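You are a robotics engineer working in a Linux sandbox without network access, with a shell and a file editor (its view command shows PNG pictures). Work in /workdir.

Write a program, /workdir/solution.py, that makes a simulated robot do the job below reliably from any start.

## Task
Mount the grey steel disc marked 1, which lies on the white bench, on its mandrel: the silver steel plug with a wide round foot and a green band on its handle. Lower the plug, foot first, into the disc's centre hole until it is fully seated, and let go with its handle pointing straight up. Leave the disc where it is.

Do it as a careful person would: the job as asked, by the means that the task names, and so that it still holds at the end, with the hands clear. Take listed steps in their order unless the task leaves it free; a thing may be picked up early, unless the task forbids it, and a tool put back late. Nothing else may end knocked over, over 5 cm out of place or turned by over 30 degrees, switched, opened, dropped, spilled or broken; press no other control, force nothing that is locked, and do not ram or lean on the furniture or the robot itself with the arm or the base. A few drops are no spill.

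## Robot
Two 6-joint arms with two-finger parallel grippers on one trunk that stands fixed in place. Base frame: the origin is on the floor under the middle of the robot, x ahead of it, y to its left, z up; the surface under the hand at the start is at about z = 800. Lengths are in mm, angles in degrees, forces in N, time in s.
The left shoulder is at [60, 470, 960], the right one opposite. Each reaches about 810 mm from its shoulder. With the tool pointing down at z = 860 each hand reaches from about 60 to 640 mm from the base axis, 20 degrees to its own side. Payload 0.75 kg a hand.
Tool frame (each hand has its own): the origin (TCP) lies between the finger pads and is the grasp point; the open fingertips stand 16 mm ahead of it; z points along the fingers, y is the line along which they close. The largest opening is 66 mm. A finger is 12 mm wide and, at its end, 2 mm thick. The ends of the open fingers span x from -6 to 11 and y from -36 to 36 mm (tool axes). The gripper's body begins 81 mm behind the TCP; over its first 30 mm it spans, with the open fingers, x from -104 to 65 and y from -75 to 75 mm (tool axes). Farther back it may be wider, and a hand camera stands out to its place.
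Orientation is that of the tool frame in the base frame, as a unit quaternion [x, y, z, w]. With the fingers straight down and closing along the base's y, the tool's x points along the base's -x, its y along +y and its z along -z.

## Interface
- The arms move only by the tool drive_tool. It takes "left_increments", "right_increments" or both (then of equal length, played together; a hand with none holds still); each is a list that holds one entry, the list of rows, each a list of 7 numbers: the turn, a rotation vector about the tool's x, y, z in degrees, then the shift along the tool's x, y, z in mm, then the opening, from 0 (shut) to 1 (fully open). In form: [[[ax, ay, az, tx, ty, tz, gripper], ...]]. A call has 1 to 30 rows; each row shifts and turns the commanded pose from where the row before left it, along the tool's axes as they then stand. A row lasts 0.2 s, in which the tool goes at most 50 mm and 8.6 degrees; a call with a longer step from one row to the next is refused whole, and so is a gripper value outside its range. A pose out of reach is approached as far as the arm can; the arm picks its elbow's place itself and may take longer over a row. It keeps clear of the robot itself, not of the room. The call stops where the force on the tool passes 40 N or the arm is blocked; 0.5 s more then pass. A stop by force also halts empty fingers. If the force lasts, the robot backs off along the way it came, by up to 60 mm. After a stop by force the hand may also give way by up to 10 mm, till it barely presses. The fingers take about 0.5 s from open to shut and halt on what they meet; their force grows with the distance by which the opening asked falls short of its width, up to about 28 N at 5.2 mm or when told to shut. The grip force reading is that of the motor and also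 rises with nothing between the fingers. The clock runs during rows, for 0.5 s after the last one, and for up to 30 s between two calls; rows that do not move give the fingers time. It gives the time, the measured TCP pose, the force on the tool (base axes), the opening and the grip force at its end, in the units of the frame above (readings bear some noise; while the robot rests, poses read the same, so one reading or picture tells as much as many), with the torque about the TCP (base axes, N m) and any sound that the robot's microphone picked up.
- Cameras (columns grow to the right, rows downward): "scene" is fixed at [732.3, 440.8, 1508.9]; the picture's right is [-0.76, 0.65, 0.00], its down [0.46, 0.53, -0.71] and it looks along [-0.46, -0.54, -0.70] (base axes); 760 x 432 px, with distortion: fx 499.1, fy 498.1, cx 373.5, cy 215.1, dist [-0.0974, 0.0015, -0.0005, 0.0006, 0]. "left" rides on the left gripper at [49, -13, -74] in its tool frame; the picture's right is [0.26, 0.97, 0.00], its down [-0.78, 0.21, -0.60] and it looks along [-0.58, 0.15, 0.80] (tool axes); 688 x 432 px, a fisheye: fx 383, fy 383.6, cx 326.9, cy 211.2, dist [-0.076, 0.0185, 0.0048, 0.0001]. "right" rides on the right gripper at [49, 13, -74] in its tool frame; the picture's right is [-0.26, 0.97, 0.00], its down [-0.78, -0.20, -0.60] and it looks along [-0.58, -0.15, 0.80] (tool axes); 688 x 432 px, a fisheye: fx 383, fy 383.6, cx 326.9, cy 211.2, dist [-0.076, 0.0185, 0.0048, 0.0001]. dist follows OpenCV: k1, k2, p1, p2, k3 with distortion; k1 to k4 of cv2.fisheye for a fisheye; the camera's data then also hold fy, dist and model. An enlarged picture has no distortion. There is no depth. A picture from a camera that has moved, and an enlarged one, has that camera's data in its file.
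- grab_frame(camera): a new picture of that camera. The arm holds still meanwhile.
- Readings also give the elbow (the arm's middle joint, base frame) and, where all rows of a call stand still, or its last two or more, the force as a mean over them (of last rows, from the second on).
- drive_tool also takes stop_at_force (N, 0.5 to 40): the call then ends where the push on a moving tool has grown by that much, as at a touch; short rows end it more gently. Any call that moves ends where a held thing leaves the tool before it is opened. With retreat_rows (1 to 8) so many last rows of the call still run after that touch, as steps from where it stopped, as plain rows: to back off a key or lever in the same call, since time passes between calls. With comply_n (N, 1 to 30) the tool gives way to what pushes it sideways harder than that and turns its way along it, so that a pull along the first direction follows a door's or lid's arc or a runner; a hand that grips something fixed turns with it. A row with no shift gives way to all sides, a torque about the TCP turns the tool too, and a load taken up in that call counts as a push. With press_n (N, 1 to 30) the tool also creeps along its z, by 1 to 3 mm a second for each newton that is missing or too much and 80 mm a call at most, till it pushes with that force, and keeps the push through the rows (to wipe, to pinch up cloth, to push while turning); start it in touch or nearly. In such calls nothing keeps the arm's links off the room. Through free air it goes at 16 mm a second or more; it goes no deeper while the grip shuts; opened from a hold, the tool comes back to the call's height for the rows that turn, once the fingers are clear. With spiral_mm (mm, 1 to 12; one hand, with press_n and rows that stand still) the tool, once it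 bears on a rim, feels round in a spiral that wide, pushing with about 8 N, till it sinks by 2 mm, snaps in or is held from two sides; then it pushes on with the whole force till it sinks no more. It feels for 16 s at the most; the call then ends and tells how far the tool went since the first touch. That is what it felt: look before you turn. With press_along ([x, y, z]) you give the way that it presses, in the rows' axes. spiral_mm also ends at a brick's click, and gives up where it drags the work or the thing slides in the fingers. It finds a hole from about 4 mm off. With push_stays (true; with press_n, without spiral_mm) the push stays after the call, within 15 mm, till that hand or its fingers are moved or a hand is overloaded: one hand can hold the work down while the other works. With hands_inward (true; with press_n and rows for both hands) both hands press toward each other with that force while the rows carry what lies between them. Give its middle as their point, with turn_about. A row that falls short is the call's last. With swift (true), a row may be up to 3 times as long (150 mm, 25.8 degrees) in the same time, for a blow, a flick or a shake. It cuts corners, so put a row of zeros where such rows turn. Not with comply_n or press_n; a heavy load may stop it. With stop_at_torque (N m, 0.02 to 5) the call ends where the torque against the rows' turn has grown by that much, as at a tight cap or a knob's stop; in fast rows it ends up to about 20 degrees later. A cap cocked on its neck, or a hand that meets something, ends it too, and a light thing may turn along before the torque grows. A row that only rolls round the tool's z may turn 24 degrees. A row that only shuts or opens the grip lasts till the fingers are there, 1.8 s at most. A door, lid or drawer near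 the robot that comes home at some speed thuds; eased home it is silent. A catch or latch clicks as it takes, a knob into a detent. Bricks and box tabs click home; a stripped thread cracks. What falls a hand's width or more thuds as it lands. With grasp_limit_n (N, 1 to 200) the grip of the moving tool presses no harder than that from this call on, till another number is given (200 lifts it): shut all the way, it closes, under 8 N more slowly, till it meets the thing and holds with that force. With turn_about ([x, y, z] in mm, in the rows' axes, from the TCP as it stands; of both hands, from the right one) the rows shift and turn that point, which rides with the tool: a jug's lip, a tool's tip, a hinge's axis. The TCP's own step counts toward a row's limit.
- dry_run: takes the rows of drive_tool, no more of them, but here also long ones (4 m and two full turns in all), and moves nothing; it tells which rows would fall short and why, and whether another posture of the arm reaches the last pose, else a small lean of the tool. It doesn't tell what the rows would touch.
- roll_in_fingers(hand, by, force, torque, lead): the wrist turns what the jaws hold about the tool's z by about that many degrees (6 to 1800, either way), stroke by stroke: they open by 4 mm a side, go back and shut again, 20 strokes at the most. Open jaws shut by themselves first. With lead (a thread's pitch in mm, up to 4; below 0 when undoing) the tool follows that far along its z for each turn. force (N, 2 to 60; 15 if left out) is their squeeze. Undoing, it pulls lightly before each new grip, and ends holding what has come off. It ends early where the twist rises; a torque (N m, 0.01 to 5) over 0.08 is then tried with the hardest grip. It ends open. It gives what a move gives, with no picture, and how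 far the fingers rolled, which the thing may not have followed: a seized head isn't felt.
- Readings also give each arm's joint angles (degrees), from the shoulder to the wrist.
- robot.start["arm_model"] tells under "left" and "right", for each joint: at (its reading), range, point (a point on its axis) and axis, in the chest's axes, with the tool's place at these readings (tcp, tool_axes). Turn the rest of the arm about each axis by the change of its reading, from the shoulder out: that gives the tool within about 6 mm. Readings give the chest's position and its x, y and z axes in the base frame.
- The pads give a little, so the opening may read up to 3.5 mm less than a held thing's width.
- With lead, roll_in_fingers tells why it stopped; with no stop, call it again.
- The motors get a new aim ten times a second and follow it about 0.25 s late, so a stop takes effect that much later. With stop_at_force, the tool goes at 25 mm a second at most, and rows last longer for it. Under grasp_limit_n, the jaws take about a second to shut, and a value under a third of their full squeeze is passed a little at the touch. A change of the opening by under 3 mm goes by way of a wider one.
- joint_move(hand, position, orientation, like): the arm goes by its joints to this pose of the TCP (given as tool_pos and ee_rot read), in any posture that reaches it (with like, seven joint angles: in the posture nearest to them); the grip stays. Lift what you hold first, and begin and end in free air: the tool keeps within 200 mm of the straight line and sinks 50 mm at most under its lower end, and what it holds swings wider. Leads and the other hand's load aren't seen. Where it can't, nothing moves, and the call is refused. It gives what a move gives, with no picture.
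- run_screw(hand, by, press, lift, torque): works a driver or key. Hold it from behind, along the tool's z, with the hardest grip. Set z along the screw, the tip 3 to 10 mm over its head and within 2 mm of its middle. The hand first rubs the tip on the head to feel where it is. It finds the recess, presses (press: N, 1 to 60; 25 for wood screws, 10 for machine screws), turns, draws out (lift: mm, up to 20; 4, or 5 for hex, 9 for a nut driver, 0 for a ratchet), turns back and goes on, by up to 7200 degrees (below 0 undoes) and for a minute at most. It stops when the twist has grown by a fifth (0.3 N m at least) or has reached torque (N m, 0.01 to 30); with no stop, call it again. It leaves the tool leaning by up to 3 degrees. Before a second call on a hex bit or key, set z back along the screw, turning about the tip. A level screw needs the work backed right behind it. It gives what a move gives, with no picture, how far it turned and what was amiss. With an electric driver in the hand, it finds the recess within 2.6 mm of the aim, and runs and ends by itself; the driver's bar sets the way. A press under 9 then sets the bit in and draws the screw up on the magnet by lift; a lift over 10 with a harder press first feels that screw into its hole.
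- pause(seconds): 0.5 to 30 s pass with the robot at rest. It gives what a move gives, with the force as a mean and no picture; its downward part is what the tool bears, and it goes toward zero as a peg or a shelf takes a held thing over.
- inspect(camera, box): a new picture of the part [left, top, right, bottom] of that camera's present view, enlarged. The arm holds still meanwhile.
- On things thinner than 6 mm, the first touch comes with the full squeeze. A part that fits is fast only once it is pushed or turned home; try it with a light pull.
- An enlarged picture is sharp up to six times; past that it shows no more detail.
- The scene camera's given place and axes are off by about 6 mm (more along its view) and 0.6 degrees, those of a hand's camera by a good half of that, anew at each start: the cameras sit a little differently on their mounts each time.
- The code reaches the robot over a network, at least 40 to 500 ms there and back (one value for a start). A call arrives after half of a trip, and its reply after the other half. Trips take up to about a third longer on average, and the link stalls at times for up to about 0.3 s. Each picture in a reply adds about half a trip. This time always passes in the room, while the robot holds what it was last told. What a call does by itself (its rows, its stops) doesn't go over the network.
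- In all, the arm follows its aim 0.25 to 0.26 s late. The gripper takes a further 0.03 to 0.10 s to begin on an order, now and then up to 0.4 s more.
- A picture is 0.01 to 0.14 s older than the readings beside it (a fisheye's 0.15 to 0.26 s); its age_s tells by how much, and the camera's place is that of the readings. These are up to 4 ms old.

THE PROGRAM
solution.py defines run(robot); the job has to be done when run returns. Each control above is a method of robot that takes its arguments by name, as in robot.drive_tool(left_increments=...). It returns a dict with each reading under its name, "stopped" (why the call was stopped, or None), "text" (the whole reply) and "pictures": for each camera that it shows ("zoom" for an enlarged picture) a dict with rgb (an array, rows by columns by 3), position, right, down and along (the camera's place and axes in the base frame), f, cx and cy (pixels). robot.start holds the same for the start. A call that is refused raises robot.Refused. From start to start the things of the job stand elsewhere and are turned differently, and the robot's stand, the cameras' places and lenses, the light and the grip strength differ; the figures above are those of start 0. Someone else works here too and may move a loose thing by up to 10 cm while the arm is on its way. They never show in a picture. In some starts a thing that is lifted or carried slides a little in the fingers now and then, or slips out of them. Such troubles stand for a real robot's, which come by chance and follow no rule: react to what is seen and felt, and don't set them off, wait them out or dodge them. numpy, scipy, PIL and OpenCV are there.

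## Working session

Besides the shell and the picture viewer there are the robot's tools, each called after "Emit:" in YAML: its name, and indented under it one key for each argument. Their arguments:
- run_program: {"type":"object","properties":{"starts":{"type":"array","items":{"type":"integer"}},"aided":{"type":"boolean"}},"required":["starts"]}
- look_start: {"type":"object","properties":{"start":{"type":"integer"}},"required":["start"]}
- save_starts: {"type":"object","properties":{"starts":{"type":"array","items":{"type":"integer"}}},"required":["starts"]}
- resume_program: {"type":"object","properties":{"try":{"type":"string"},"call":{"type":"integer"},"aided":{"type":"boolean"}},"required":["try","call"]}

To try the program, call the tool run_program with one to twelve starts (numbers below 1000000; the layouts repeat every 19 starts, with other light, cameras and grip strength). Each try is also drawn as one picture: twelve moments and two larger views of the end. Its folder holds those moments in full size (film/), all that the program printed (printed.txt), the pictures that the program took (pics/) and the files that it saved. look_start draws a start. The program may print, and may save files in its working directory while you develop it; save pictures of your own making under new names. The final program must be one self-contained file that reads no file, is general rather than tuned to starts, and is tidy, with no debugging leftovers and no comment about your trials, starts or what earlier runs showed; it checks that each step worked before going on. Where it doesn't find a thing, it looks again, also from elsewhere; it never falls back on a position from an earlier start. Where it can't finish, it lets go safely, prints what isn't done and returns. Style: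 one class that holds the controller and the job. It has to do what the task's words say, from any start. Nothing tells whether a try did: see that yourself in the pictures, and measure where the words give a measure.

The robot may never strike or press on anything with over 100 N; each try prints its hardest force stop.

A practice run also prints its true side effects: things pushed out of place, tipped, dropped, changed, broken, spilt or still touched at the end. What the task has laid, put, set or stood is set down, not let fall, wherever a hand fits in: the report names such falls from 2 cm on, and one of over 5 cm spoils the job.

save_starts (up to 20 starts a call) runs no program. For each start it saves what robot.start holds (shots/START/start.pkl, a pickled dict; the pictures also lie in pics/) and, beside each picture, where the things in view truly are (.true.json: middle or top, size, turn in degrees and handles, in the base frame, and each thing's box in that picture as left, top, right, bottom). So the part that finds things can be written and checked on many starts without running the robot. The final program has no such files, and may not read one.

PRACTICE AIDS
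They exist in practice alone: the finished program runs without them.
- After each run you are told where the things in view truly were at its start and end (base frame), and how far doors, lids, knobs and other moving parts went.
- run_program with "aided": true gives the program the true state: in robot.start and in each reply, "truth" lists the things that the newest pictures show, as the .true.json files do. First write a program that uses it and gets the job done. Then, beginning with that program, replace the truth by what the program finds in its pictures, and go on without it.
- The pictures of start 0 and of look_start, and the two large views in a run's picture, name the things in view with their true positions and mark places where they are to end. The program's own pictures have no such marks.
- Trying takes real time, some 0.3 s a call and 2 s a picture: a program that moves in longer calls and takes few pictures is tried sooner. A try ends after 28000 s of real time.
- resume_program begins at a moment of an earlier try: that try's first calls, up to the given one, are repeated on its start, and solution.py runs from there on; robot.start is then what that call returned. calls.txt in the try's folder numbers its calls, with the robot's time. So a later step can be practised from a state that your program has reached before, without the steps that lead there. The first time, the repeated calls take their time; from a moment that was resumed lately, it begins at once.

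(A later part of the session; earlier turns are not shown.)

```bash
cd /workdir; wc -l dev/*.py solution.py; cat dev/build.sh; cat dev/head.py dev/motion.py
```

```text
    23 dev/an.py
    96 dev/base1.py
    12 dev/brief.py
    75 dev/debug.py
     6 dev/ed.py
    19 dev/exp1.py
    28 dev/exp2.py
    33 dev/exp3.py
    52 dev/geo.py
    35 dev/geo2.py
    63 dev/head.py
   480 dev/job.py
    26 dev/kin.py
    13 dev/mont.py
   218 dev/motion.py
     8 dev/places.py
    15 dev/rep.py
     4 dev/tail.py
   299 dev/vision.py
     8 dev/vt.py
  1135 solution.py
  2648 total
#!/bin/bash
cd /workdir/dev
cat head.py motion.py vision.py job.py > /workdir/solution.py
if [ "$1" = final ]; then cat tail.py >> /workdir/solution.py; else cat debug.py $@ >> /workdir/solution.py; fi
python3 -c "compile(open('/workdir/solution.py').read(),'s','exec')"
"""Seats the plug with the green band in the centre hole of the disc marked 1.

Both parts are found by fitting their outlines to the edges in camera pictures. A pose of
either part is (base, axis): the middle of its underside and its unit axis, so that the plug
is seated when the two poses agree. Lengths are in mm and angles in degrees.
"""
import cv2
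import numpy as np
from scipy.spatial.transform import Rotation


class MandrelJob:
    """The controller of the two arms, their cameras, and the job done with them."""

    UP = np.array([0.0, 0.0, 1.0])
    BENCH_Z = 800.0
    TRAVEL_Z = 980.0
    WORK_AREA = ((200.0, 850.0), (-620.0, 680.0))

    DISC_RADIUS, DISC_HEIGHT, MOUTH_RADIUS = 96.4, 18.0, 28.2
    # The plug's cylinders: from height, to height, radius.
    FOOT = (1.7, 21.7, 27.0)
    HANDLE = (35.7, 113.0, 12.0)
    BAND = (95.0, 105.0, 12.27)
    BAND_MIDDLE = 100.0
    # Where the fingers take the handle to lift the plug, to slide it and to stand it up.
    LIFTING_GRIP, SLIDING_GRIP, RAISING_GRIP = 62.0, 50.0, 88.0
    # The room that the standing plug's axis keeps from the disc and the bench's edge: ample and least.
    AMPLE_ROOM, LEAST_ROOM = 68.0, 45.0
    # How far the pose of a thing on the bench may seem off in a camera: sideways, in height and in tilt.
    SCENE_SPREAD, HAND_SPREAD = (20, 8, 0.7), (20, 20, 4)

    HANDS = ("left", "right")
    JOINTS = [0, 1, 3, 4, 5, 6]
    ROW_TIME = 0.2
    # How far a joint's command leads it when it turns down (first row) and up (second row):
    # for friction, and for the weights of arm and plug for each metre of the tool's lever.
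    FRICTION_LEAD = np.array([[-0.12, 0.0, -0.45, -0.1, -0.1, -0.25], [0.12, 0.0, 0.45, 0.1, 0.1, 0.25]])
    ARM_LEAD = np.array([[0.0, 4.5, 1.2, 1.0, 1.0, 0.0], [0.0, 0.4, 1.2, 1.0, 1.0, 0.0]])
    PLUG_LEAD = np.array([[0.0, 3.0, 0.6, 2.8, 2.8, 0.0], [0.0, 1.7, 0.6, 2.8, 2.8, 0.0]])
    EASY_STRETCH, MOST_STRETCH = 0.89, 0.975
    # The shoulder lifts the plug only this far out, and farther for each degree that the tool leans.
    LIFTING_RADIUS, RADIUS_PER_DEGREE = 520.0, 1.8
    LEAST_TILT, EASY_TILT, MOST_TILT = 20, 34, 42
    # The soft wrist gives way outward under a push, so the foot is aimed this much inward.
    INWARD_BIAS = 0.7

    def __init__(self, robot):
        self.robot = robot
        self.now = dict(robot.start)
        self.arms = {hand: self.arm_model(hand) for hand in self.HANDS}
        self.command = {hand: None for hand in self.HANDS}
        self.opening = {hand: 1.0 for hand in self.HANDS}
        self.learnt_lead = {hand: np.zeros((2, 6)) for hand in self.HANDS}
        self.lifting_radius = self.LIFTING_RADIUS
        # What the cameras have shown of the error in each hand's readings.
        self.twist = {hand: np.eye(3) for hand in self.HANDS}
        self.rise = {hand: 0.0 for hand in self.HANDS}
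        # A picture of the bench, the disc's base, and the plug's pose while it is free.
        self.bench_view = self.view_of("scene", robot.start["pictures"]["scene"])
        self.disc, self.plug = None, None
        # The hand that holds the plug, the plug's pose in its tool frame, the share of weight that it bears.
        self.holder, self.hold, self.borne = None, None, 0.0

    # ---------------------------------------------------------------- arms

    def arm_model(self, hand):
        model = self.robot.start["arm_model"][hand]
        chest, axes = np.array(self.now["chest position"]), np.array(self.now["chest axes"])
        points = chest + np.array(model["point"])[self.JOINTS] @ axes
        tcp = chest + np.array(model["tcp"]) @ axes
        return {"at": np.array(model["at"])[self.JOINTS],
                "range": np.array(model["range"])[self.JOINTS],
                "points": points,
                "axes": self.unit(np.array(model["axis"])[self.JOINTS] @ axes),
                "tcp": tcp,
                "tool": Rotation.from_matrix((np.array(model["tool_axes"]) @ axes).T).as_matrix(),
                "shoulder": points[1],
                "length": np.linalg.norm(points[2] - points[1]) + np.linalg.norm(points[4] - points[2]),
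                "hand length": np.linalg.norm(tcp - points[4])}

    def forward(self, hand, joints):
        """The tool's position and axes at these joint angles, and its Jacobian for a degree."""
        arm = self.arms[hand]
        turn, shift, axes, points = np.eye(3), np.zeros(3), [], []
        for axis, point, change in zip(arm["axes"], arm["points"], np.radians(joints - arm["at"])):
            axes.append(turn @ axis)
            points.append(turn @ point + shift)
            turn = turn @ cv2.Rodrigues(axis * change)[0]
            shift = points[-1] - turn @ point
        tcp, axes = turn @ arm["tcp"] + shift, np.array(axes)
        jacobian = np.hstack([np.cross(axes, tcp - points), arm["hand length"] * axes]).T
        return tcp, turn @ arm["tool"], np.radians(jacobian)

    def inverse(self, hand, position, axes, joints, calm=False):
        """The joint angles near the given ones that come closest to a pose.

        When calm, the tool rather turns about the vertical than the forearm rolls round a straight wrist.
        """
        low, high = self.arms[hand]["range"].T
        low = np.maximum(low, [-180, -180, 18, -180, -180, -180])
        weights = np.array([1, 1, 1, 0.4, 0.4, 0.1])
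        for _ in range(60):
            tcp, tool, jacobian = self.forward(hand, joints)
            turn = Rotation.from_matrix(axes @ tool.T).as_rotvec()
            error = weights * np.concatenate([position - tcp, self.arms[hand]["hand length"] * turn])
            jacobian = weights[:, None] * jacobian
            stiff = calm * 0.3 * np.exp(-(joints[4] / 18) ** 2) * np.eye(6)[3]
            step = np.linalg.solve(jacobian.T @ jacobian + np.diag(0.002 + stiff),
                                   jacobian.T @ error - stiff * joints)
            joints = np.clip(joints + step * 10 / max(10, np.abs(step).max()), low, high)
            if np.abs(step).max() < 0.005:
                break
        return joints

    def read_pose(self, hand):
        return (np.array(self.now[hand + "_tool_pos"]),
                Rotation.from_quat(self.now[hand + "_ee_rot"]).as_matrix())

    def read_joints(self, hand):
        angles = np.array(self.now[hand + "_joint angles"])[self.JOINTS]
        return self.inverse(hand, *self.read_pose(hand), angles)

    def pose(self, hand):
        """The tool's pose, corrected by what its camera has shown."""
        position, axes = self.read_pose(hand)
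        return position + self.rise[hand] * self.UP, axes @ self.twist[hand]

    def call(self, control, **arguments):
        try:
            reply = getattr(self.robot, control)(**arguments)
        except self.robot.Refused as refusal:
            raise RuntimeError(f"{control} was refused: {refusal}") from None
        self.now.update({name: value for name, value in reply.items() if name.startswith(self.HANDS)})
        return reply

    def lead(self, hand, joints, ways):
        """How far each joint's command must lead it to turn it down (-1), hold it (0) or turn it up (1)."""
        levers = np.degrees(self.forward(hand, joints)[2][2]) / 1000
        weight = self.ARM_LEAD + self.borne * (hand == self.holder) * self.PLUG_LEAD
        down, up = self.FRICTION_LEAD + weight * levers + self.learnt_lead[hand]
        return (up + down) / 2 + ways * (up - down) / 2

    def commanded(self, hand):
        """The commanded pose. Where it is not known, it is set to the one that holds the arm still."""
        if self.command[hand] is None:
            joints = self.read_joints(hand)
            position, axes, _ = self.forward(hand, joints + self.lead(hand, joints, 0))
            try:
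                stopped = self.call("joint_move", hand=hand, position=position.tolist(),
                                    orientation=Rotation.from_matrix(axes).as_quat().tolist(),
                                    like=list(self.now[hand + "_joint angles"]))["stopped"]
            except RuntimeError:
                stopped = True
            self.command[hand] = self.read_pose(hand) if stopped else (position, axes)
        return self.command[hand]

    def drive(self, hand, poses, **options):
        """Commands the poses, one a row."""
        rows, after = [], []
        position, axes = self.commanded(hand)
        for goal, goal_axes in poses:
            turn = Rotation.from_matrix(axes.T @ goal_axes).as_rotvec(degrees=True)
            parts = int(max(np.linalg.norm(goal - position) / 48, np.linalg.norm(turn) / 8.4)) + 1
            shift = (goal - position) / parts
            for _ in range(parts):
                rows.append([*map(float, turn / parts), *map(float, shift @ axes), self.opening[hand]])
                position, axes = position + shift, axes @ self.rotation(turn / parts)
                after.append((position, axes))
        for first in range(0, len(rows), 30):
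            self.command[hand] = None
            reply = self.call("drive_tool", **{hand + "_increments": [rows[first:first + 30]]}, **options)
            if reply["stopped"]:
                raise RuntimeError(reply["stopped"])
            self.command[hand] = after[first:first + 30][-1]

    def move(self, hand, position, axes, speed=180.0, touching=False):
        """Moves the tool in a straight line and returns how far from the goal it came to rest."""
        command = self.commanded(hand)
        start, start_axes = self.pose(hand)
        turn = Rotation.from_matrix(start_axes.T @ axes).as_rotvec(degrees=True)
        seconds = max(np.linalg.norm(position - start) / speed, np.linalg.norm(turn) / 30)
        count = int(seconds / self.ROW_TIME) + 1
        shares = np.linspace(0, 1, count + 1)[1:]
        if count > 2:
            shares = np.array([0.3 / count, *shares[:-1], 1 - 0.3 / count, 1])
        joints = turned_at = self.read_joints(hand)
        lead = self.inverse(hand, *command, joints) - joints
        ways, runs, poses = np.zeros(6), np.zeros(6), []
        for share in [*shares, 1, 1]:
            joints = self.inverse(hand, start + share * (position - start) - self.rise[hand] * self.UP,
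                                  start_axes @ self.rotation(share * turn) @ self.twist[hand].T, joints, True)
            change = np.where(np.abs(joints - turned_at) > 0.07, joints - turned_at, 0)
            runs = np.where(change * ways < 0, 0, runs) + np.abs(change)
            ways, turned_at = np.where(change != 0, np.sign(change), ways), turned_at + change
            lead = lead + np.clip(self.lead(hand, joints, ways) - lead, -1.5, 1.5)
            poses.append(self.forward(hand, joints + lead)[:2])
        self.drive(hand, poses)
        if not touching:
            self.learn_lead(hand, joints, ways, runs)
        return self.pose(hand)[0] - position

    def learn_lead(self, hand, goal, ways, runs):
        """Adjusts the leads of the three big joints by what they fell short in a move through free air."""
        short = (goal - self.read_joints(hand)) * [1, 1, 1, 0, 0, 0]
        if np.abs(short).max() < 1.3:
            change = short * np.where(runs > 1, 0.6, 0.4) * np.array([ways < 0, ways > 0])
            self.learnt_lead[hand] = np.clip(self.learnt_lead[hand] + change, -0.6, 0.6)

    def settle(self, hand, position, axes, speed=180.0, within=2.0):
        """Moves to a pose and corrects until the readings agree with it."""
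        for _ in range(3):
            if np.linalg.norm(self.move(hand, position, axes, speed)) < within:
                break

    def grip(self, hand, opening, force=200):
        command = self.commanded(hand)
        self.opening[hand] = opening
        self.drive(hand, [command] * (5 if force == 200 else 9), grasp_limit_n=force)

    def radius(self, hand, point):
        """The level distance from the shoulder to a point."""
        return np.linalg.norm((point - self.arms[hand]["shoulder"])[..., :2], axis=-1)

    def bearing(self, hand, point):
        """The level direction from the shoulder to a point."""
        return self.unit((point - self.arms[hand]["shoulder"]) * [1, 1, 0])

    def nearer_hand(self, point):
        return min(self.HANDS, key=lambda hand: self.radius(hand, point))

    def leaning(self, hand, point, tilt):
        """Tool axes with the fingers down and leant outward by the tilt, the camera behind them."""
        out = self.bearing(hand, point)
        side = np.cross(self.UP, out)
        return self.rotation(-tilt * side) @ np.column_stack([-out, side, -self.UP])

    def stretch(self, hand, position, axes):
        """The share of the arm's length that a pose takes."""
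        arm = self.arms[hand]
        return np.linalg.norm(position - arm["hand length"] * axes[:, 2] - arm["shoulder"]) / arm["length"]

    def reaching_tilt(self, hand, base):
        """The least tilt of the tool with which the hand reaches a plug there with ease, or None."""
        tilts = np.arange(self.LEAST_TILT, 61, 5)
        held = base + self.LIFTING_GRIP * self.UP
        stretches = np.array([self.stretch(hand, held, self.leaning(hand, base, tilt)) for tilt in tilts])
        if stretches.min() > self.MOST_STRETCH:
            return None
        return int(tilts[np.argmax(stretches <= max(self.EASY_STRETCH, stretches.min()))])

    def lifting_tilt(self, hand, *places):
        """The tilt of the tool that suits lifting a plug at these places."""
        tilt = (self.radius(hand, np.array(places)).max() + 15 - self.lifting_radius) / self.RADIUS_PER_DEGREE
        return float(np.clip(tilt, self.LEAST_TILT, self.MOST_TILT))

    def can_lift(self, hand, tilt, *places):
        return self.radius(hand, np.array(places)).max() <= self.lifting_radius + self.RADIUS_PER_DEGREE * tilt

    def withdraw(self, hand):
        """Raises the empty hand to the height for travelling."""
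        position, axes = self.pose(hand)
        if position[2] < self.TRAVEL_Z - 25:
            if self.stretch(hand, position + 120 * self.UP, axes) > 0.93:
                position = position - 50 * self.bearing(hand, position)
            self.move(hand, np.array([*position[:2], self.TRAVEL_Z]), axes, 100)

    def park(self, hand):
        """Brings the empty hand to its own side, clear of the work."""
        shoulder = self.arms[hand]["shoulder"]
        place = shoulder + [240, -80 * np.sign(shoulder[1]), 110]
        if np.linalg.norm(self.pose(hand)[0] - place) > 40:
            self.withdraw(hand)
            self.move(hand, place, self.leaning(hand, place, 0), 220)

    def travel(self, hand, position, axes):
        """Brings the empty, open hand to a pose above the work, the other hand out of its way."""
        self.park(self.HANDS[hand == "left"])
        self.withdraw(hand)
        self.opening[hand] = 1.0
        self.move(hand, position, axes, 220)
```

```bash
cd /workdir; cat dev/job.py dev/tail.py dev/debug.py
```

```text
    def shows_mark(self, view, disc):
        """How well the best match on the disc's face agrees with the figure 1, from 0 to 1."""
        face, usable = self.polar(view, disc, np.arange(90, 60, -0.4), 1180)
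        face, usable = (np.hstack([part, part[:, :60]]) for part in (face.mean(2), usable))
        figure = np.zeros((56, 48), np.float32)
        for stroke in (((25, 11), (25, 44)), ((24, 11), (13, 18)), ((12, 44), (36, 44))):
            cv2.line(figure, *stroke, 1.0, 5)
        match = cv2.matchTemplate(face, cv2.GaussianBlur(figure, (0, 0), 1.8), cv2.TM_CCOEFF_NORMED)
        whole = cv2.matchTemplate(np.float32(usable), np.ones_like(figure), cv2.TM_CCORR) > figure.size - 1
        return float(np.max(np.nan_to_num(match) * whole))

    def is_grey(self, view, disc):
        face, usable = self.polar(view, disc, np.arange(45.0, 80, 5), 90)
        colour = np.median(face[usable], axis=0) if usable.any() else np.array([1.0, 0, 0])
        return colour.min() > 0.72 * colour.max()

    # ---------------------------------------------------------------- looking

    def view_of(self, camera, picture):
        position = np.array(picture["position"])
        axes = np.column_stack([picture["right"], picture["down"], picture["along"]])
        if camera == "scene":
            return self.make_view(picture, position, axes)
        (read, read_axes), (tcp, tool) = self.read_pose(camera), self.pose(camera)
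        half = self.now[camera + "_width"] / 2
        finger = np.array([[x, half + y, z] for xs, ys, z in (((-8, 13), (6, 8), 18), ((-22, 24), (8, 44), -38))
                           for x in xs for y in ys])
        fingers = [tcp + (finger * [1, side, 1]) @ tool.T for side in (-1, 1)]
        return self.make_view(picture, tcp + tool @ read_axes.T @ (position - read),
                              tool @ read_axes.T @ axes, fingers)

    def look(self, camera):
        return self.view_of(camera, self.call("grab_frame", camera=camera)["pictures"][camera])

    def enlarge(self, camera, box):
        height, width = self.robot.start["pictures"][camera]["rgb"].shape[:2]
        left, top = (int(np.clip(value, 0, most - 40)) for value, most in zip(box[:2], (width, height)))
        box = [left, top, int(np.clip(box[2], left + 40, width)), int(np.clip(box[3], top + 40, height))]
        return self.view_of(camera, self.call("inspect", camera=camera, box=box)["pictures"]["zoom"])

    def enlarge_around(self, camera, view, point, radius):
        middle = self.project(view, point)
        half = radius * view["f"] / np.linalg.norm(point - view["position"])
        return self.enlarge(camera, [*(middle - half), *(middle + half)])

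    def level(self, hand, pose, height):
        """Corrects the hand's readings by a thing seen at this pose that stands upright at that height."""
        position, axes = self.pose(hand)
        swing = self.swing(pose[1], self.UP)
        base = position + swing @ (pose[0] - position)
        self.twist[hand] = self.read_pose(hand)[1].T @ swing @ axes
        self.rise[hand] += height - base[2]
        return np.array([base[0], base[1], height]), self.UP

    def in_work_area(self, point):
        return (all(low <= value <= high for value, (low, high) in zip(point, self.WORK_AREA))
                and -50 < point[2] - self.BENCH_Z < 170)

    def plug_in(self, view, near=None, above=0.0):
        """The plug's pose in a view, or None. An axis near the given one is tried first."""
        patches = self.green_patches(view)
        trials = [(self.cone(self.UP if near is None else near, 11, 1.2), 1.0), (self.cone(self.UP, 112, 3.5), 2.5)]
        best = None
        for axes, blur in trials:
            for rays in patches[:4]:
                pose, hits, share = self.plug_at_patch(view, rays, axes, blur, above)
                if hits >= 60 and share >= 0.5 and self.in_work_area(pose[0]):
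                    if best is None or hits * share > best[1] * best[2]:
                        best = pose, hits, share
            if best is not None and best[2] >= 0.7:
                break
        return best and best[0]

    def discs_in(self, view, xs, ys, spread, plug=None):
        """The poses of the grey discs in a view whose middles lie within these bounds."""
        def outline(base, axis, eye):
            return self.disc_outline(base, axis, eye, plug)

        fits = [self.fit(view, outline, (place, self.UP), 9, spread) for place in self.rings(view, xs, ys, self.BENCH_Z)]
        fits.sort(key=lambda found: -found[1] * found[2])
        return [pose for pose, hits, share in fits if hits >= 45 and share >= 0.55 and self.is_grey(view, pose)]

    def search_views(self):
        """Pictures of the bench from one place after another."""
        yield "scene", self.look("scene")
        for hand in self.HANDS:
            if self.pose(hand)[0][2] > self.TRAVEL_Z - 30:
                yield hand, self.look(hand)
        if self.holder:
            self.set_down()
        for hand in self.HANDS:
            self.park(hand)
        yield "scene", self.look("scene")
        for x, y, z in ((300, 60, 1080), (290, 250, 1080), (400, 130, 1020), (210, 130, 1050), (340, 420, 1080)):
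            for hand in self.HANDS:
                place = np.array([x, y * np.sign(self.arms[hand]["shoulder"][1]), z])
                self.travel(hand, place, np.diag([-1.0, 1.0, -1.0]))
                yield hand, self.look(hand)

    def find_disc(self):
        """Looks for the grey disc that is marked 1."""
        for camera, view in self.search_views():
            spread = self.SCENE_SPREAD if camera == "scene" else self.HAND_SPREAD
            for disc in self.discs_in(view, *self.WORK_AREA, spread):
                if self.reaching_tilt(self.nearer_hand(disc[0]), disc[0]) is None:
                    continue
                close = self.enlarge_around(camera, view, disc[0], 1.15 * self.DISC_RADIUS)
                disc = self.fit(close, self.disc_outline, disc, 6, spread)[0]
                if self.shows_mark(close, disc) > 0.72:
                    if camera != "scene":
                        disc = self.level(camera, disc, self.BENCH_Z)
                    self.disc = np.array([*disc[0][:2], self.BENCH_Z])
                    return
        raise RuntimeError("the disc marked 1 is not to be seen")

    def find_plug(self):
        """Looks for the plug, however it stands or lies."""
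        for camera, view in self.search_views():
            plug = self.plug_in(view) if camera != "scene" else None
            for rays in self.green_patches(view):
                sight = self.unit(rays.mean(0))
                place = view["position"] + sight * (self.BENCH_Z + 60 - view["position"][2]) / min(sight[2], -0.01)
                if plug is None and self.in_work_area(place):
                    plug = self.plug_in(self.enlarge_around(camera, view, place, 125))
            if plug is not None:
                self.plug = plug
                return
        raise RuntimeError("the plug is not to be seen")

    def look_close(self, hand):
        """An enlarged picture of what lies at and ahead of the fingers."""
        return self.enlarge(hand, [90, 0, 570, 330])

    def stands(self, plug):
        return self.angle(plug[1], self.UP) < 12

    def from_hole(self, point):
        return np.linalg.norm((point - self.disc)[..., :2], axis=-1)

    def is_off_disc(self, base):
        return self.from_hole(base) > self.DISC_RADIUS + self.FOOT[2] + 5

    def see_free(self, hand):
        """The free plug's pose by the hand's camera. A plug standing on the bench levels the hand's readings."""
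        before, self.plug = self.plug, None
        self.plug = self.plug_in(self.look_close(hand), before[1]) or self.plug_in(self.look(hand))
        if self.plug is None:
            raise RuntimeError("the plug is not where it was")
        if self.stands(self.plug) and self.is_off_disc(self.plug[0]):
            self.plug = self.level(hand, self.plug, self.BENCH_Z)
        if np.linalg.norm((self.plug[0] - before[0])[:2]) > 45 or self.angle(self.plug[1], before[1]) > 20:
            raise RuntimeError("the plug has moved")
        return self.plug

    def held_plug(self):
        """The pose of the plug in the fingers, from how it was last seen to sit in them."""
        position, axes = self.pose(self.holder)
        return position + axes @ self.hold[0], axes @ self.hold[1]

    def take_hold(self, hand, plug):
        position, axes = self.pose(hand)
        self.holder, self.hold, self.plug = hand, ((plug[0] - position) @ axes, plug[1] @ axes), None

    def holds_plug(self, hand):
        return self.opening[hand] == 0 and 17 < self.now[hand + "_width"] < 30

    def see_held(self, above=0.0):
        """Measures how the plug sits in the fingers and returns the picture, or None if it is not made out."""
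        hand = self.holder
        if not self.holds_plug(hand):
            raise RuntimeError("the plug has left the fingers")
        for look in (self.look_close, self.look):
            view = look(hand)
            plug = self.plug_in(view, self.held_plug()[1], above)
            if plug and np.linalg.norm(np.cross(self.pose(hand)[0] - plug[0], plug[1])) < 25:
                self.take_hold(hand, plug)
                return view
        return None

    def disc_again(self, view, spread, plug=None):
        """The pose of the disc in a view, at or near the place where it was last seen, or None."""
        discs = self.discs_in(view, *((value - 130, value + 130) for value in self.disc[:2]), spread, plug)
        return discs[0] if discs else None

    def see_over_hole(self, tilt_spread):
        """The held plug's pose, measured against the disc, which also levels the hand's readings."""
        hand, spread = self.holder, (20, 8, tilt_spread)
        view = self.see_held(above=self.DISC_HEIGHT + 1)
        if view is None:
            raise RuntimeError("the plug is not to be seen in the fingers")
        plug = self.held_plug()
        disc = self.disc_again(view, spread, plug) or self.disc_again(self.look(hand), spread, plug)
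        if disc is None:
            self.disc = None
            raise RuntimeError("the disc is not under the plug")
        self.disc = self.level(hand, disc, self.BENCH_Z)[0]
        return self.held_plug()

    # ---------------------------------------------------------------- handling the plug

    def close_on(self, hand, plug, force=200):
        self.grip(hand, 0.0, force)
        self.plug = None
        if not self.holds_plug(hand):
            raise RuntimeError("the fingers missed the handle")
        self.take_hold(hand, plug)
        self.borne = 0.0

    def pick(self, hand, tilt, height):
        """Grips the standing plug by its handle at this height."""
        base = self.plug[0]
        place = base - (75 + 1.6 * tilt) * self.bearing(hand, base)
        self.travel(hand, np.array([*place[:2], self.TRAVEL_Z]), self.leaning(hand, base, tilt))
        for back in (85, 0, 0, 0):
            base, axis = self.see_free(hand)
            axes = self.swing(self.UP, axis) @ self.leaning(hand, base, tilt)
            place = base + height * axis - back * axes[:, 2]
            position, tool = self.pose(hand)
            if not back and np.linalg.norm(place - position) < 3 and abs(self.angle(tool[:, 1], axis) - 90) < 2:
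                break
            self.move(hand, place, axes, 120 if back else 70)
        self.close_on(hand, self.plug)

    def raising_grip(self, hand, plug):
        """The tool's pose for standing the plug up, and the way that the grip point then goes."""
        base, axis = plug
        hinge = self.unit(np.cross(axis, self.UP))
        edge = base - self.FOOT[2] * np.cross(hinge, axis)
        turns = np.linspace(0, self.angle(axis, self.UP), 6)
        way = np.array([edge + self.rotation(turn * hinge) @ (base + self.RAISING_GRIP * axis - edge) for turn in turns])
        side = hinge if hinge @ np.cross(self.UP, self.bearing(hand, way[0])) > 0 else -hinge
        upright = np.column_stack([np.cross(side, -self.UP), side, -self.UP])
        choices = [self.rotation(lean * side) @ upright for lean in (0, -10, 10, -20, 20, -28, 28)]
        stretches = np.array([max(self.stretch(hand, point, axes) for point in way) for axes in choices])
        if stretches.min() > 0.99:
            raise RuntimeError("the plug lies out of reach")
        axes = choices[np.argmax(stretches <= max(self.EASY_STRETCH, stretches.min() + 0.01))]
        return way - 5 * axes[:, 2], axes

    def stand_up(self):
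        """Takes the fallen plug near its top and swings it up about the edge of its foot, in a light grip."""
        hand = self.nearer_hand(self.plug[0] + self.RAISING_GRIP / 2 * self.plug[1])
        way, axes = self.raising_grip(hand, self.plug)
        place = way[0] + 70 * axes[:, 0] - 40 * self.bearing(hand, way[0])
        self.travel(hand, np.array([*place[:2], self.TRAVEL_Z - 20]), axes)
        for back in (60, 30, 0, 0):
            way, axes = self.raising_grip(hand, self.see_free(hand))
            self.move(hand, way[0] - back * axes[:, 2], axes, 70, touching=not back)
        self.close_on(hand, self.plug, force=9)
        start = self.pose(hand)[0]
        for point in way[1:]:
            self.move(hand, start + point - way[0], axes, 50, touching=True)
        self.grip(hand, 0.0)
        self.take_hold(hand, (self.pose(hand)[0] - self.RAISING_GRIP * self.UP, self.UP))
        self.see_held()

    def bring(self, base, speed, touching=False, within=None):
        """Moves the held plug, upright, to have its base there; returns how far off it came to rest."""
        hand = self.holder
        (position, axes), plug = self.pose(hand), self.held_plug()
        turn = self.swing(plug[1], self.UP)
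        if np.linalg.norm((base - plug[0])[:2]) > 20:
            turn = self.swing(self.bearing(hand, plug[0]), self.bearing(hand, base)) @ turn
        goal = base + turn @ (position - plug[0]), turn @ axes
        if within:
            self.settle(hand, *goal, speed, within)
        else:
            self.move(hand, *goal, speed, touching)
        return self.held_plug()[0] - base

    def held_tilt(self):
        """How far the tool leans outward when the plug in it is upright."""
        base, axis = self.held_plug()
        fingers = self.swing(axis, self.UP) @ self.pose(self.holder)[1][:, 2]
        return np.degrees(np.arctan2(fingers @ self.bearing(self.holder, base), -fingers[2]))

    def carry(self, place):
        """Carries the plug to above a place, no higher than it takes to clear the disc."""
        hand, self.borne = self.holder, 1.0
        passes = self.from_hole(np.linspace(self.held_plug()[0], place, 25)).min()
        height = self.BENCH_Z + 13 + self.DISC_HEIGHT * (passes < self.DISC_RADIUS + self.LEAST_ROOM - 3)
        for _ in range(8):
            base = self.held_plug()[0]
            way = (place - base) * [1, 1, 0]
            if np.linalg.norm(way) < 12:
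                break
            if base[2] > height - 7:
                leg = way / np.ceil(np.linalg.norm(way) / 150)
                self.bring(np.array([*(base + leg)[:2], height]), 60)
            elif self.bring(np.array([*base[:2], height]), 40, within=4)[2] < -7:
                self.lifting_radius = self.radius(hand, base) - self.RADIUS_PER_DEGREE * self.held_tilt() - 15
                raise RuntimeError("the arm does not lift the plug this far out")
            self.see_held()
            if self.hold[0] @ self.hold[1] < -self.RAISING_GRIP and self.is_off_disc(self.held_plug()[0]):
                self.set_down()
                raise RuntimeError("the plug has slid in the fingers")

    def slide(self, place):
        """Slides the standing plug over the bench and round the disc, where it is too far out to be lifted."""
        self.borne = 0.3
        for _ in range(8):
            base = self.held_plug()[0]
            way = (place - base) * [1, 1, 0]
            if np.linalg.norm(way) < 10:
                break
            goal = base + way / np.ceil(np.linalg.norm(way) / 85)
            away = (goal - self.disc) * [1, 1, 0]
            room = min(self.DISC_RADIUS + self.AMPLE_ROOM, self.from_hole(place))
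            self.bring(self.disc + self.unit(away) * max(np.linalg.norm(away), room), 50, touching=True)
            self.see_held()

    def let_go(self):
        hand, self.plug = self.holder, self.held_plug()
        self.grip(hand, 1.0)
        self.holder = None
        self.withdraw(hand)

    def set_down(self):
        """Lowers the plug until what is under it bears it, and lets go."""
        base = self.held_plug()[0]
        for height in self.BENCH_Z - np.array([12, 22, 32]):
            if self.bring(np.array([*base[:2], height]), 25, touching=True)[2] > 7:
                return self.let_go()
        self.bring(base, 50)
        raise RuntimeError("nothing bears the plug here")

    def free_place(self, hand, start):
        """A free place on the bench where this hand can stand the plug for the hand that seats it."""
        cell, view = 5.0, self.bench_view
        gx, gy = np.meshgrid(*(np.arange(low, high, cell) for low, high in self.WORK_AREA))
        bench = np.dstack([gx, gy, np.full_like(gx, self.BENCH_Z)])
        pixels = self.project(view, bench)
        grey = self.sample(view["image"], pixels).mean(2) * self.sample(view["usable"], pixels)
        white = np.percentile(grey[np.abs(self.from_hole(bench) - self.DISC_RADIUS - 40) < 15], 70)
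        free = np.uint8(grey > 0.7 * white)
        hidden = self.behind_plug(bench, view["position"], start, self.UP, 14)
        free = np.where(hidden, *(cv2.morphologyEx(free, cv2.MORPH_CLOSE, np.ones((n, n))) for n in (17, 3)))
        room = np.minimum(cell * cv2.distanceTransform(free, cv2.DIST_L2, 5), self.from_hole(bench) - self.DISC_RADIUS)
        beyond = self.radius(self.nearer_hand(self.disc), bench) - self.lifting_radius
        cost = (np.maximum(beyond, 25) + 3 * np.maximum(beyond, 50) + 0.5 * np.maximum(self.radius(hand, bench), 570)
                - 2 * np.minimum(room, self.AMPLE_ROOM) - 20 * np.minimum(room, self.LEAST_ROOM)
                + 0.05 * np.linalg.norm((bench - start)[..., :2], axis=2))
        return bench[np.unravel_index(cost.argmin(), cost.shape)]

    # ---------------------------------------------------------------- the job

    def take(self):
        """Grips the standing plug: with the hand that seats it if that can lift it, else with the nearer."""
        seater, base = self.nearer_hand(self.disc), self.plug[0]
        if not self.can_lift(seater, self.EASY_TILT, base) and self.is_off_disc(base):
            for hand in self.HANDS:
                self.park(hand)
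            self.bench_view, hand = self.look("scene"), self.nearer_hand(base)
            place = self.free_place(hand, base)
            if self.radius(seater, base) > self.radius(seater, place) + 18:
                tilts = [self.reaching_tilt(hand, point) for point in (base, place)]
                if None in tilts:
                    self.plug = None
                    raise RuntimeError("the plug is out of reach")
                if self.can_lift(hand, self.EASY_TILT, base, place):
                    return self.pick(hand, self.lifting_tilt(hand, base, place), self.LIFTING_GRIP)
                return self.pick(hand, max(tilts), self.SLIDING_GRIP)
        return self.pick(seater, self.lifting_tilt(seater, base, self.disc), self.LIFTING_GRIP)

    def hand_over(self):
        """Stands the held plug where the hand that seats it can lift it."""
        hand, base = self.holder, self.held_plug()[0]
        disc = self.disc_again(self.look("scene"), self.SCENE_SPREAD)
        if disc and self.from_hole(disc[0]) > 20:
            self.disc = np.array([*disc[0][:2], self.BENCH_Z])
        place = self.free_place(hand, base)
        if self.is_off_disc(base) and not self.can_lift(hand, min(self.held_tilt(), self.MOST_TILT), base, place):
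            self.slide(place)
        else:
            self.carry(place)
        self.set_down()

    def seat(self):
        """Lowers the held plug into the hole, checking it by sight, and lets go once it goes no deeper."""
        if self.from_hole(self.held_plug()[0]) > 20:
            self.carry(self.disc)
        self.borne, height = 1.0, np.inf
        for look in range(24):
            base, axis = self.see_over_hole(0.1 if look else 2.0)
            aim = self.disc - self.INWARD_BIAS * self.bearing(self.holder, self.disc)
            before, height, off = height, base[2] - self.disc[2], np.linalg.norm((base - aim)[:2])
            if height < self.DISC_HEIGHT - 4 and off < 4:
                if height < 1.5 or height > before - 2:
                    return self.let_go()
                self.bring(aim + (height - 12) * self.UP, 15, touching=True)
            elif 1.5 < height - self.DISC_HEIGHT < 9 and off < 2 and self.angle(axis, self.UP) < 1.5:
                self.bring(aim + (self.DISC_HEIGHT - 9) * self.UP, 15, touching=True)
            else:
                self.bring(aim + (self.DISC_HEIGHT + (5 if off < 20 else 12)) * self.UP, 30, within=1.5)
        raise RuntimeError("the plug does not go into the hole")

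    def is_seated(self):
        """Looks, with the hand clear, whether the plug stands upright at the bottom of the hole."""
        hand = self.nearer_hand(self.disc)
        place = self.disc - 130 * self.bearing(hand, self.disc)
        self.travel(hand, np.array([*place[:2], self.TRAVEL_Z - 20]), self.leaning(hand, self.disc, 15))
        view = self.look_close(hand)
        self.plug = plug = self.plug_in(view, above=self.DISC_HEIGHT + 1)
        disc = plug and self.disc_again(view, self.HAND_SPREAD, plug)
        if disc is None:
            self.plug = None
            raise RuntimeError("the plug and the disc are not to be seen together")
        height, lean = (plug[0] - disc[0]) @ disc[1], self.angle(plug[1], disc[1])
        off = np.linalg.norm(np.cross(plug[0] - disc[0], disc[1]))
        print(f"The foot is {height:.1f} mm above the bottom, {off:.1f} mm off centre, leaning {lean:.1f} degrees.")
        return height < 2.5 and off < 4 and lean < 3

    def clear_empty_hands(self):
        """Takes a hand that has shut on nothing away from the work and opens it."""
        if self.holder and not self.holds_plug(self.holder):
            self.holder = None
        for hand in self.HANDS:
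            if hand != self.holder and self.opening[hand] < 1:
                if self.now[hand + "_width"] < 5:
                    self.withdraw(hand)
                self.grip(hand, 1.0)
                self.withdraw(hand)

    def step(self, stuck):
        """Does the next thing that the state of the work calls for; True once the job is done."""
        self.clear_empty_hands()
        if self.disc is None:
            self.find_disc()
        if self.holder is None:
            if self.plug is None:
                self.find_plug()
            if self.from_hole(self.plug[0]) < 30 and self.stands(self.plug) and self.is_seated():
                return True
            if self.stands(self.plug):
                self.take()
            else:
                self.stand_up()
                if self.is_off_disc(self.held_plug()[0]):
                    self.set_down()
                    return False
        elif stuck:
            self.hand_over()
            return False
        hand, base, tilt = self.holder, self.held_plug()[0], self.held_tilt()
        lifts = not self.is_off_disc(base) or self.can_lift(hand, tilt + 8, base)
        if hand == self.nearer_hand(self.disc) and 10 < tilt < self.MOST_TILT + 4 and lifts:
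            self.seat()
        else:
            self.hand_over()
        return False

    def leave(self):
        """Stands a plug that is still held on the bench and takes both hands clear."""
        for attempt in range(3):
            try:
                self.clear_empty_hands()
                if self.holder and attempt == 0 and self.disc is not None:
                    self.hand_over()
                if self.holder:
                    self.set_down()
                for hand in self.HANDS:
                    self.park(hand)
                return
            except RuntimeError as trouble:
                print(f"Trouble while clearing away: {trouble}.")

    def run(self):
        done, troubles = False, 0
        for _ in range(24):
            try:
                done, troubles = self.step(stuck=troubles >= 2), 0
            except RuntimeError as trouble:
                troubles += 1
                print(f"Trouble: {trouble}.")
            if done or troubles >= 8:
                break
        self.leave()
        print("Done: the plug is seated in the disc marked 1." if done
              else "Not done: the plug is not seated in the disc marked 1.")


def run(robot):
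    MandrelJob(robot).run()


import pickle, time
np.set_printoptions(precision=1, suppress=True, linewidth=200)
_out=open('dbg.txt','w'); _print=print
def print(*a):
    _print(*a,file=_out,flush=True)
    if str(a[0])[:1] not in ' ' or 'STOP' in str(a[0]): _print(*[(round(x,1) if isinstance(x,float) else x) for x in a][:3] if str(a[0]).startswith(('PICK','STANDUP')) else a)
class Dev(MandrelJob):
    log=[]; moves=[]; n=0; t=0; truth={}; ncall=0
    def call(self, control, **k):
        prev={a:b for a,b in self.now.items() if a.startswith(self.HANDS)}
        r=super().call(control, **k); self.ncall+=1
        self.t=r.get('t') or self.t
        self.log.append((control,k,r,prev))
        if 'truth' in r: self.truth={t['name']:t for t in r['truth']}
        if r.get('stopped'): print('   STOP',control,r['stopped'][:90],[r.get(h+'_ft_force') for h in self.HANDS],self.tr())
        if 'short' in r.get('text','') : print('   TEXT',r['text'].splitlines()[-1])
        return r
    def tr(self):
        return ' '.join(f"{n[:4]}={self.truth[n]['centre']}/{self.truth[n]['tilt']}" for n in ('bore plug','steel disc') if n in self.truth)
    def move(self,hand,position,axes,speed=180.0,touching=False):
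        q0=self.read_joints(hand); p0=self.pose(hand)[0]
        e=super().move(hand,position,axes,speed,touching)
        q1=self.read_joints(hand); qc=self.inverse(hand,*self.command[hand],q1)
        er=Rotation.from_matrix(self.pose(hand)[1]@axes.T).as_rotvec(degrees=True)
        print(f' c{self.ncall} t={self.t} mv {hand[0]} {position} d={np.linalg.norm(position-p0):.0f} err {e} {er} lead {qc-q1} q3,5={q1[2]:.0f},{q1[4]:.0f} F{self.now[hand+"_ft_force"]} w{self.now[hand+"_width"]}', 'T' if touching else '')
        return e
    def learn_lead(self,hand,goal,ways,runs):
        q1=self.read_joints(hand); qc=self.inverse(hand,*self.command[hand],q1)
        self.moves.append(dict(hand=hand,goal=goal,ways=ways,runs=runs,q=q1,qc=qc,held=self.borne*(hand==self.holder),lever=np.degrees(self.forward(hand,q1)[2][2])/1000))
        super().learn_lead(hand,goal,ways,runs)
    def free_place(self,*a):
        p=super().free_place(*a); print('   PLACE',a,p,[round(self.radius(h,p)) for h in self.HANDS]); return p
    def seat(self): print('SEAT'); super().seat()
    def hand_over(self): print('HANDOVER'); super().hand_over()
    def stand_up(self): print('STANDUP',self.plug); super().stand_up()
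    def dots(self,view,out,col):
        im=view.setdefault('dbg',view['rgb'][...,::-1].copy())
        if 'id' not in view:
            self.n+=1; view['id']=f'v{self.n:02d}_c{self.ncall}.jpg'
            im[cv2.morphologyEx(view['usable'],cv2.MORPH_GRADIENT,np.ones((2,2)))>0]=(255,128,0)
        if out is not None:
            u,n,s=self.trace(view,*out)
            for x in u[s]: cv2.circle(im,tuple(np.round(x*8).astype(int)),7,col,-1,cv2.LINE_AA,3)
        cv2.imwrite(view['id'],im); return view['id']
    def fit(self,*a,**k):
        r=super().fit(*a,**k); self.fits.append(r); return r
    fits=[]
    def q(self,pose):
        for p,h,s in self.fits:
            if p is pose: return f'{h}/{s:.2f}'
    def plug_in(self,view,*a,**k):
        self.fits=[]; t=time.process_time(); p=super().plug_in(view,*a,**k)
        name=self.dots(view,p and self.plug_outline(*p,view['position']),(0,0,255))
        print('   plug',name,p and (p[0],np.degrees(p[1][:2]),self.q(p)),self.tr(),f'cpu {time.process_time()-t:.1f}', '' if p else sorted([(h,round(s,2)) for _,h,s in self.fits])[-2:]); return p
    def discs_in(self,view,xs,ys,spread,plug=None):
        self.fits=[]; ds=super().discs_in(view,xs,ys,spread,plug)
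        name=self.dots(view,None,0)
        for d in ds: self.dots(view,self.disc_outline(*d,view['position'],plug),(0,255,255))
        print('   disc',name,[(d[0],np.degrees(d[1][:2]),self.q(d)) for d in ds],'' if ds else [(h,round(s,2)) for _,h,s in self.fits])
        if ds and plug: print('      REL',plug[0]-ds[0][0]-((plug[0]-ds[0][0])@ds[0][1])*(ds[0][1]-self.UP),np.degrees(plug[1]-ds[0][1])[:2])
        return ds
    def shows_mark(self,v,d):
        m=super().shows_mark(v,d); print('   mark',round(m,2)); return m
    def see_held(self,*a,**k):
        v=super().see_held(*a,**k); print('      hold',self.hold[0],np.degrees(self.hold[1][:2])); return v
    def pick(self,hand,tilt,*a):
        print('PICK',hand,tilt,a,self.plug); return super().pick(hand,tilt,*a)
    def grip(self,hand,o,*a,**k):
        super().grip(hand,o,*a,**k); print(f' c{self.ncall} grip',hand,o,self.now[hand+'_width'],self.now[hand+'_finger_force'],self.pose(hand)[0],'twist',Rotation.from_matrix(self.twist[hand]).as_rotvec(degrees=True),round(self.rise[hand],1))
def run(robot):
    job=Dev(robot)
    try: job.run()
    finally: pickle.dump((robot.start,job.log,job.moves),open('log.pkl','wb'))
```

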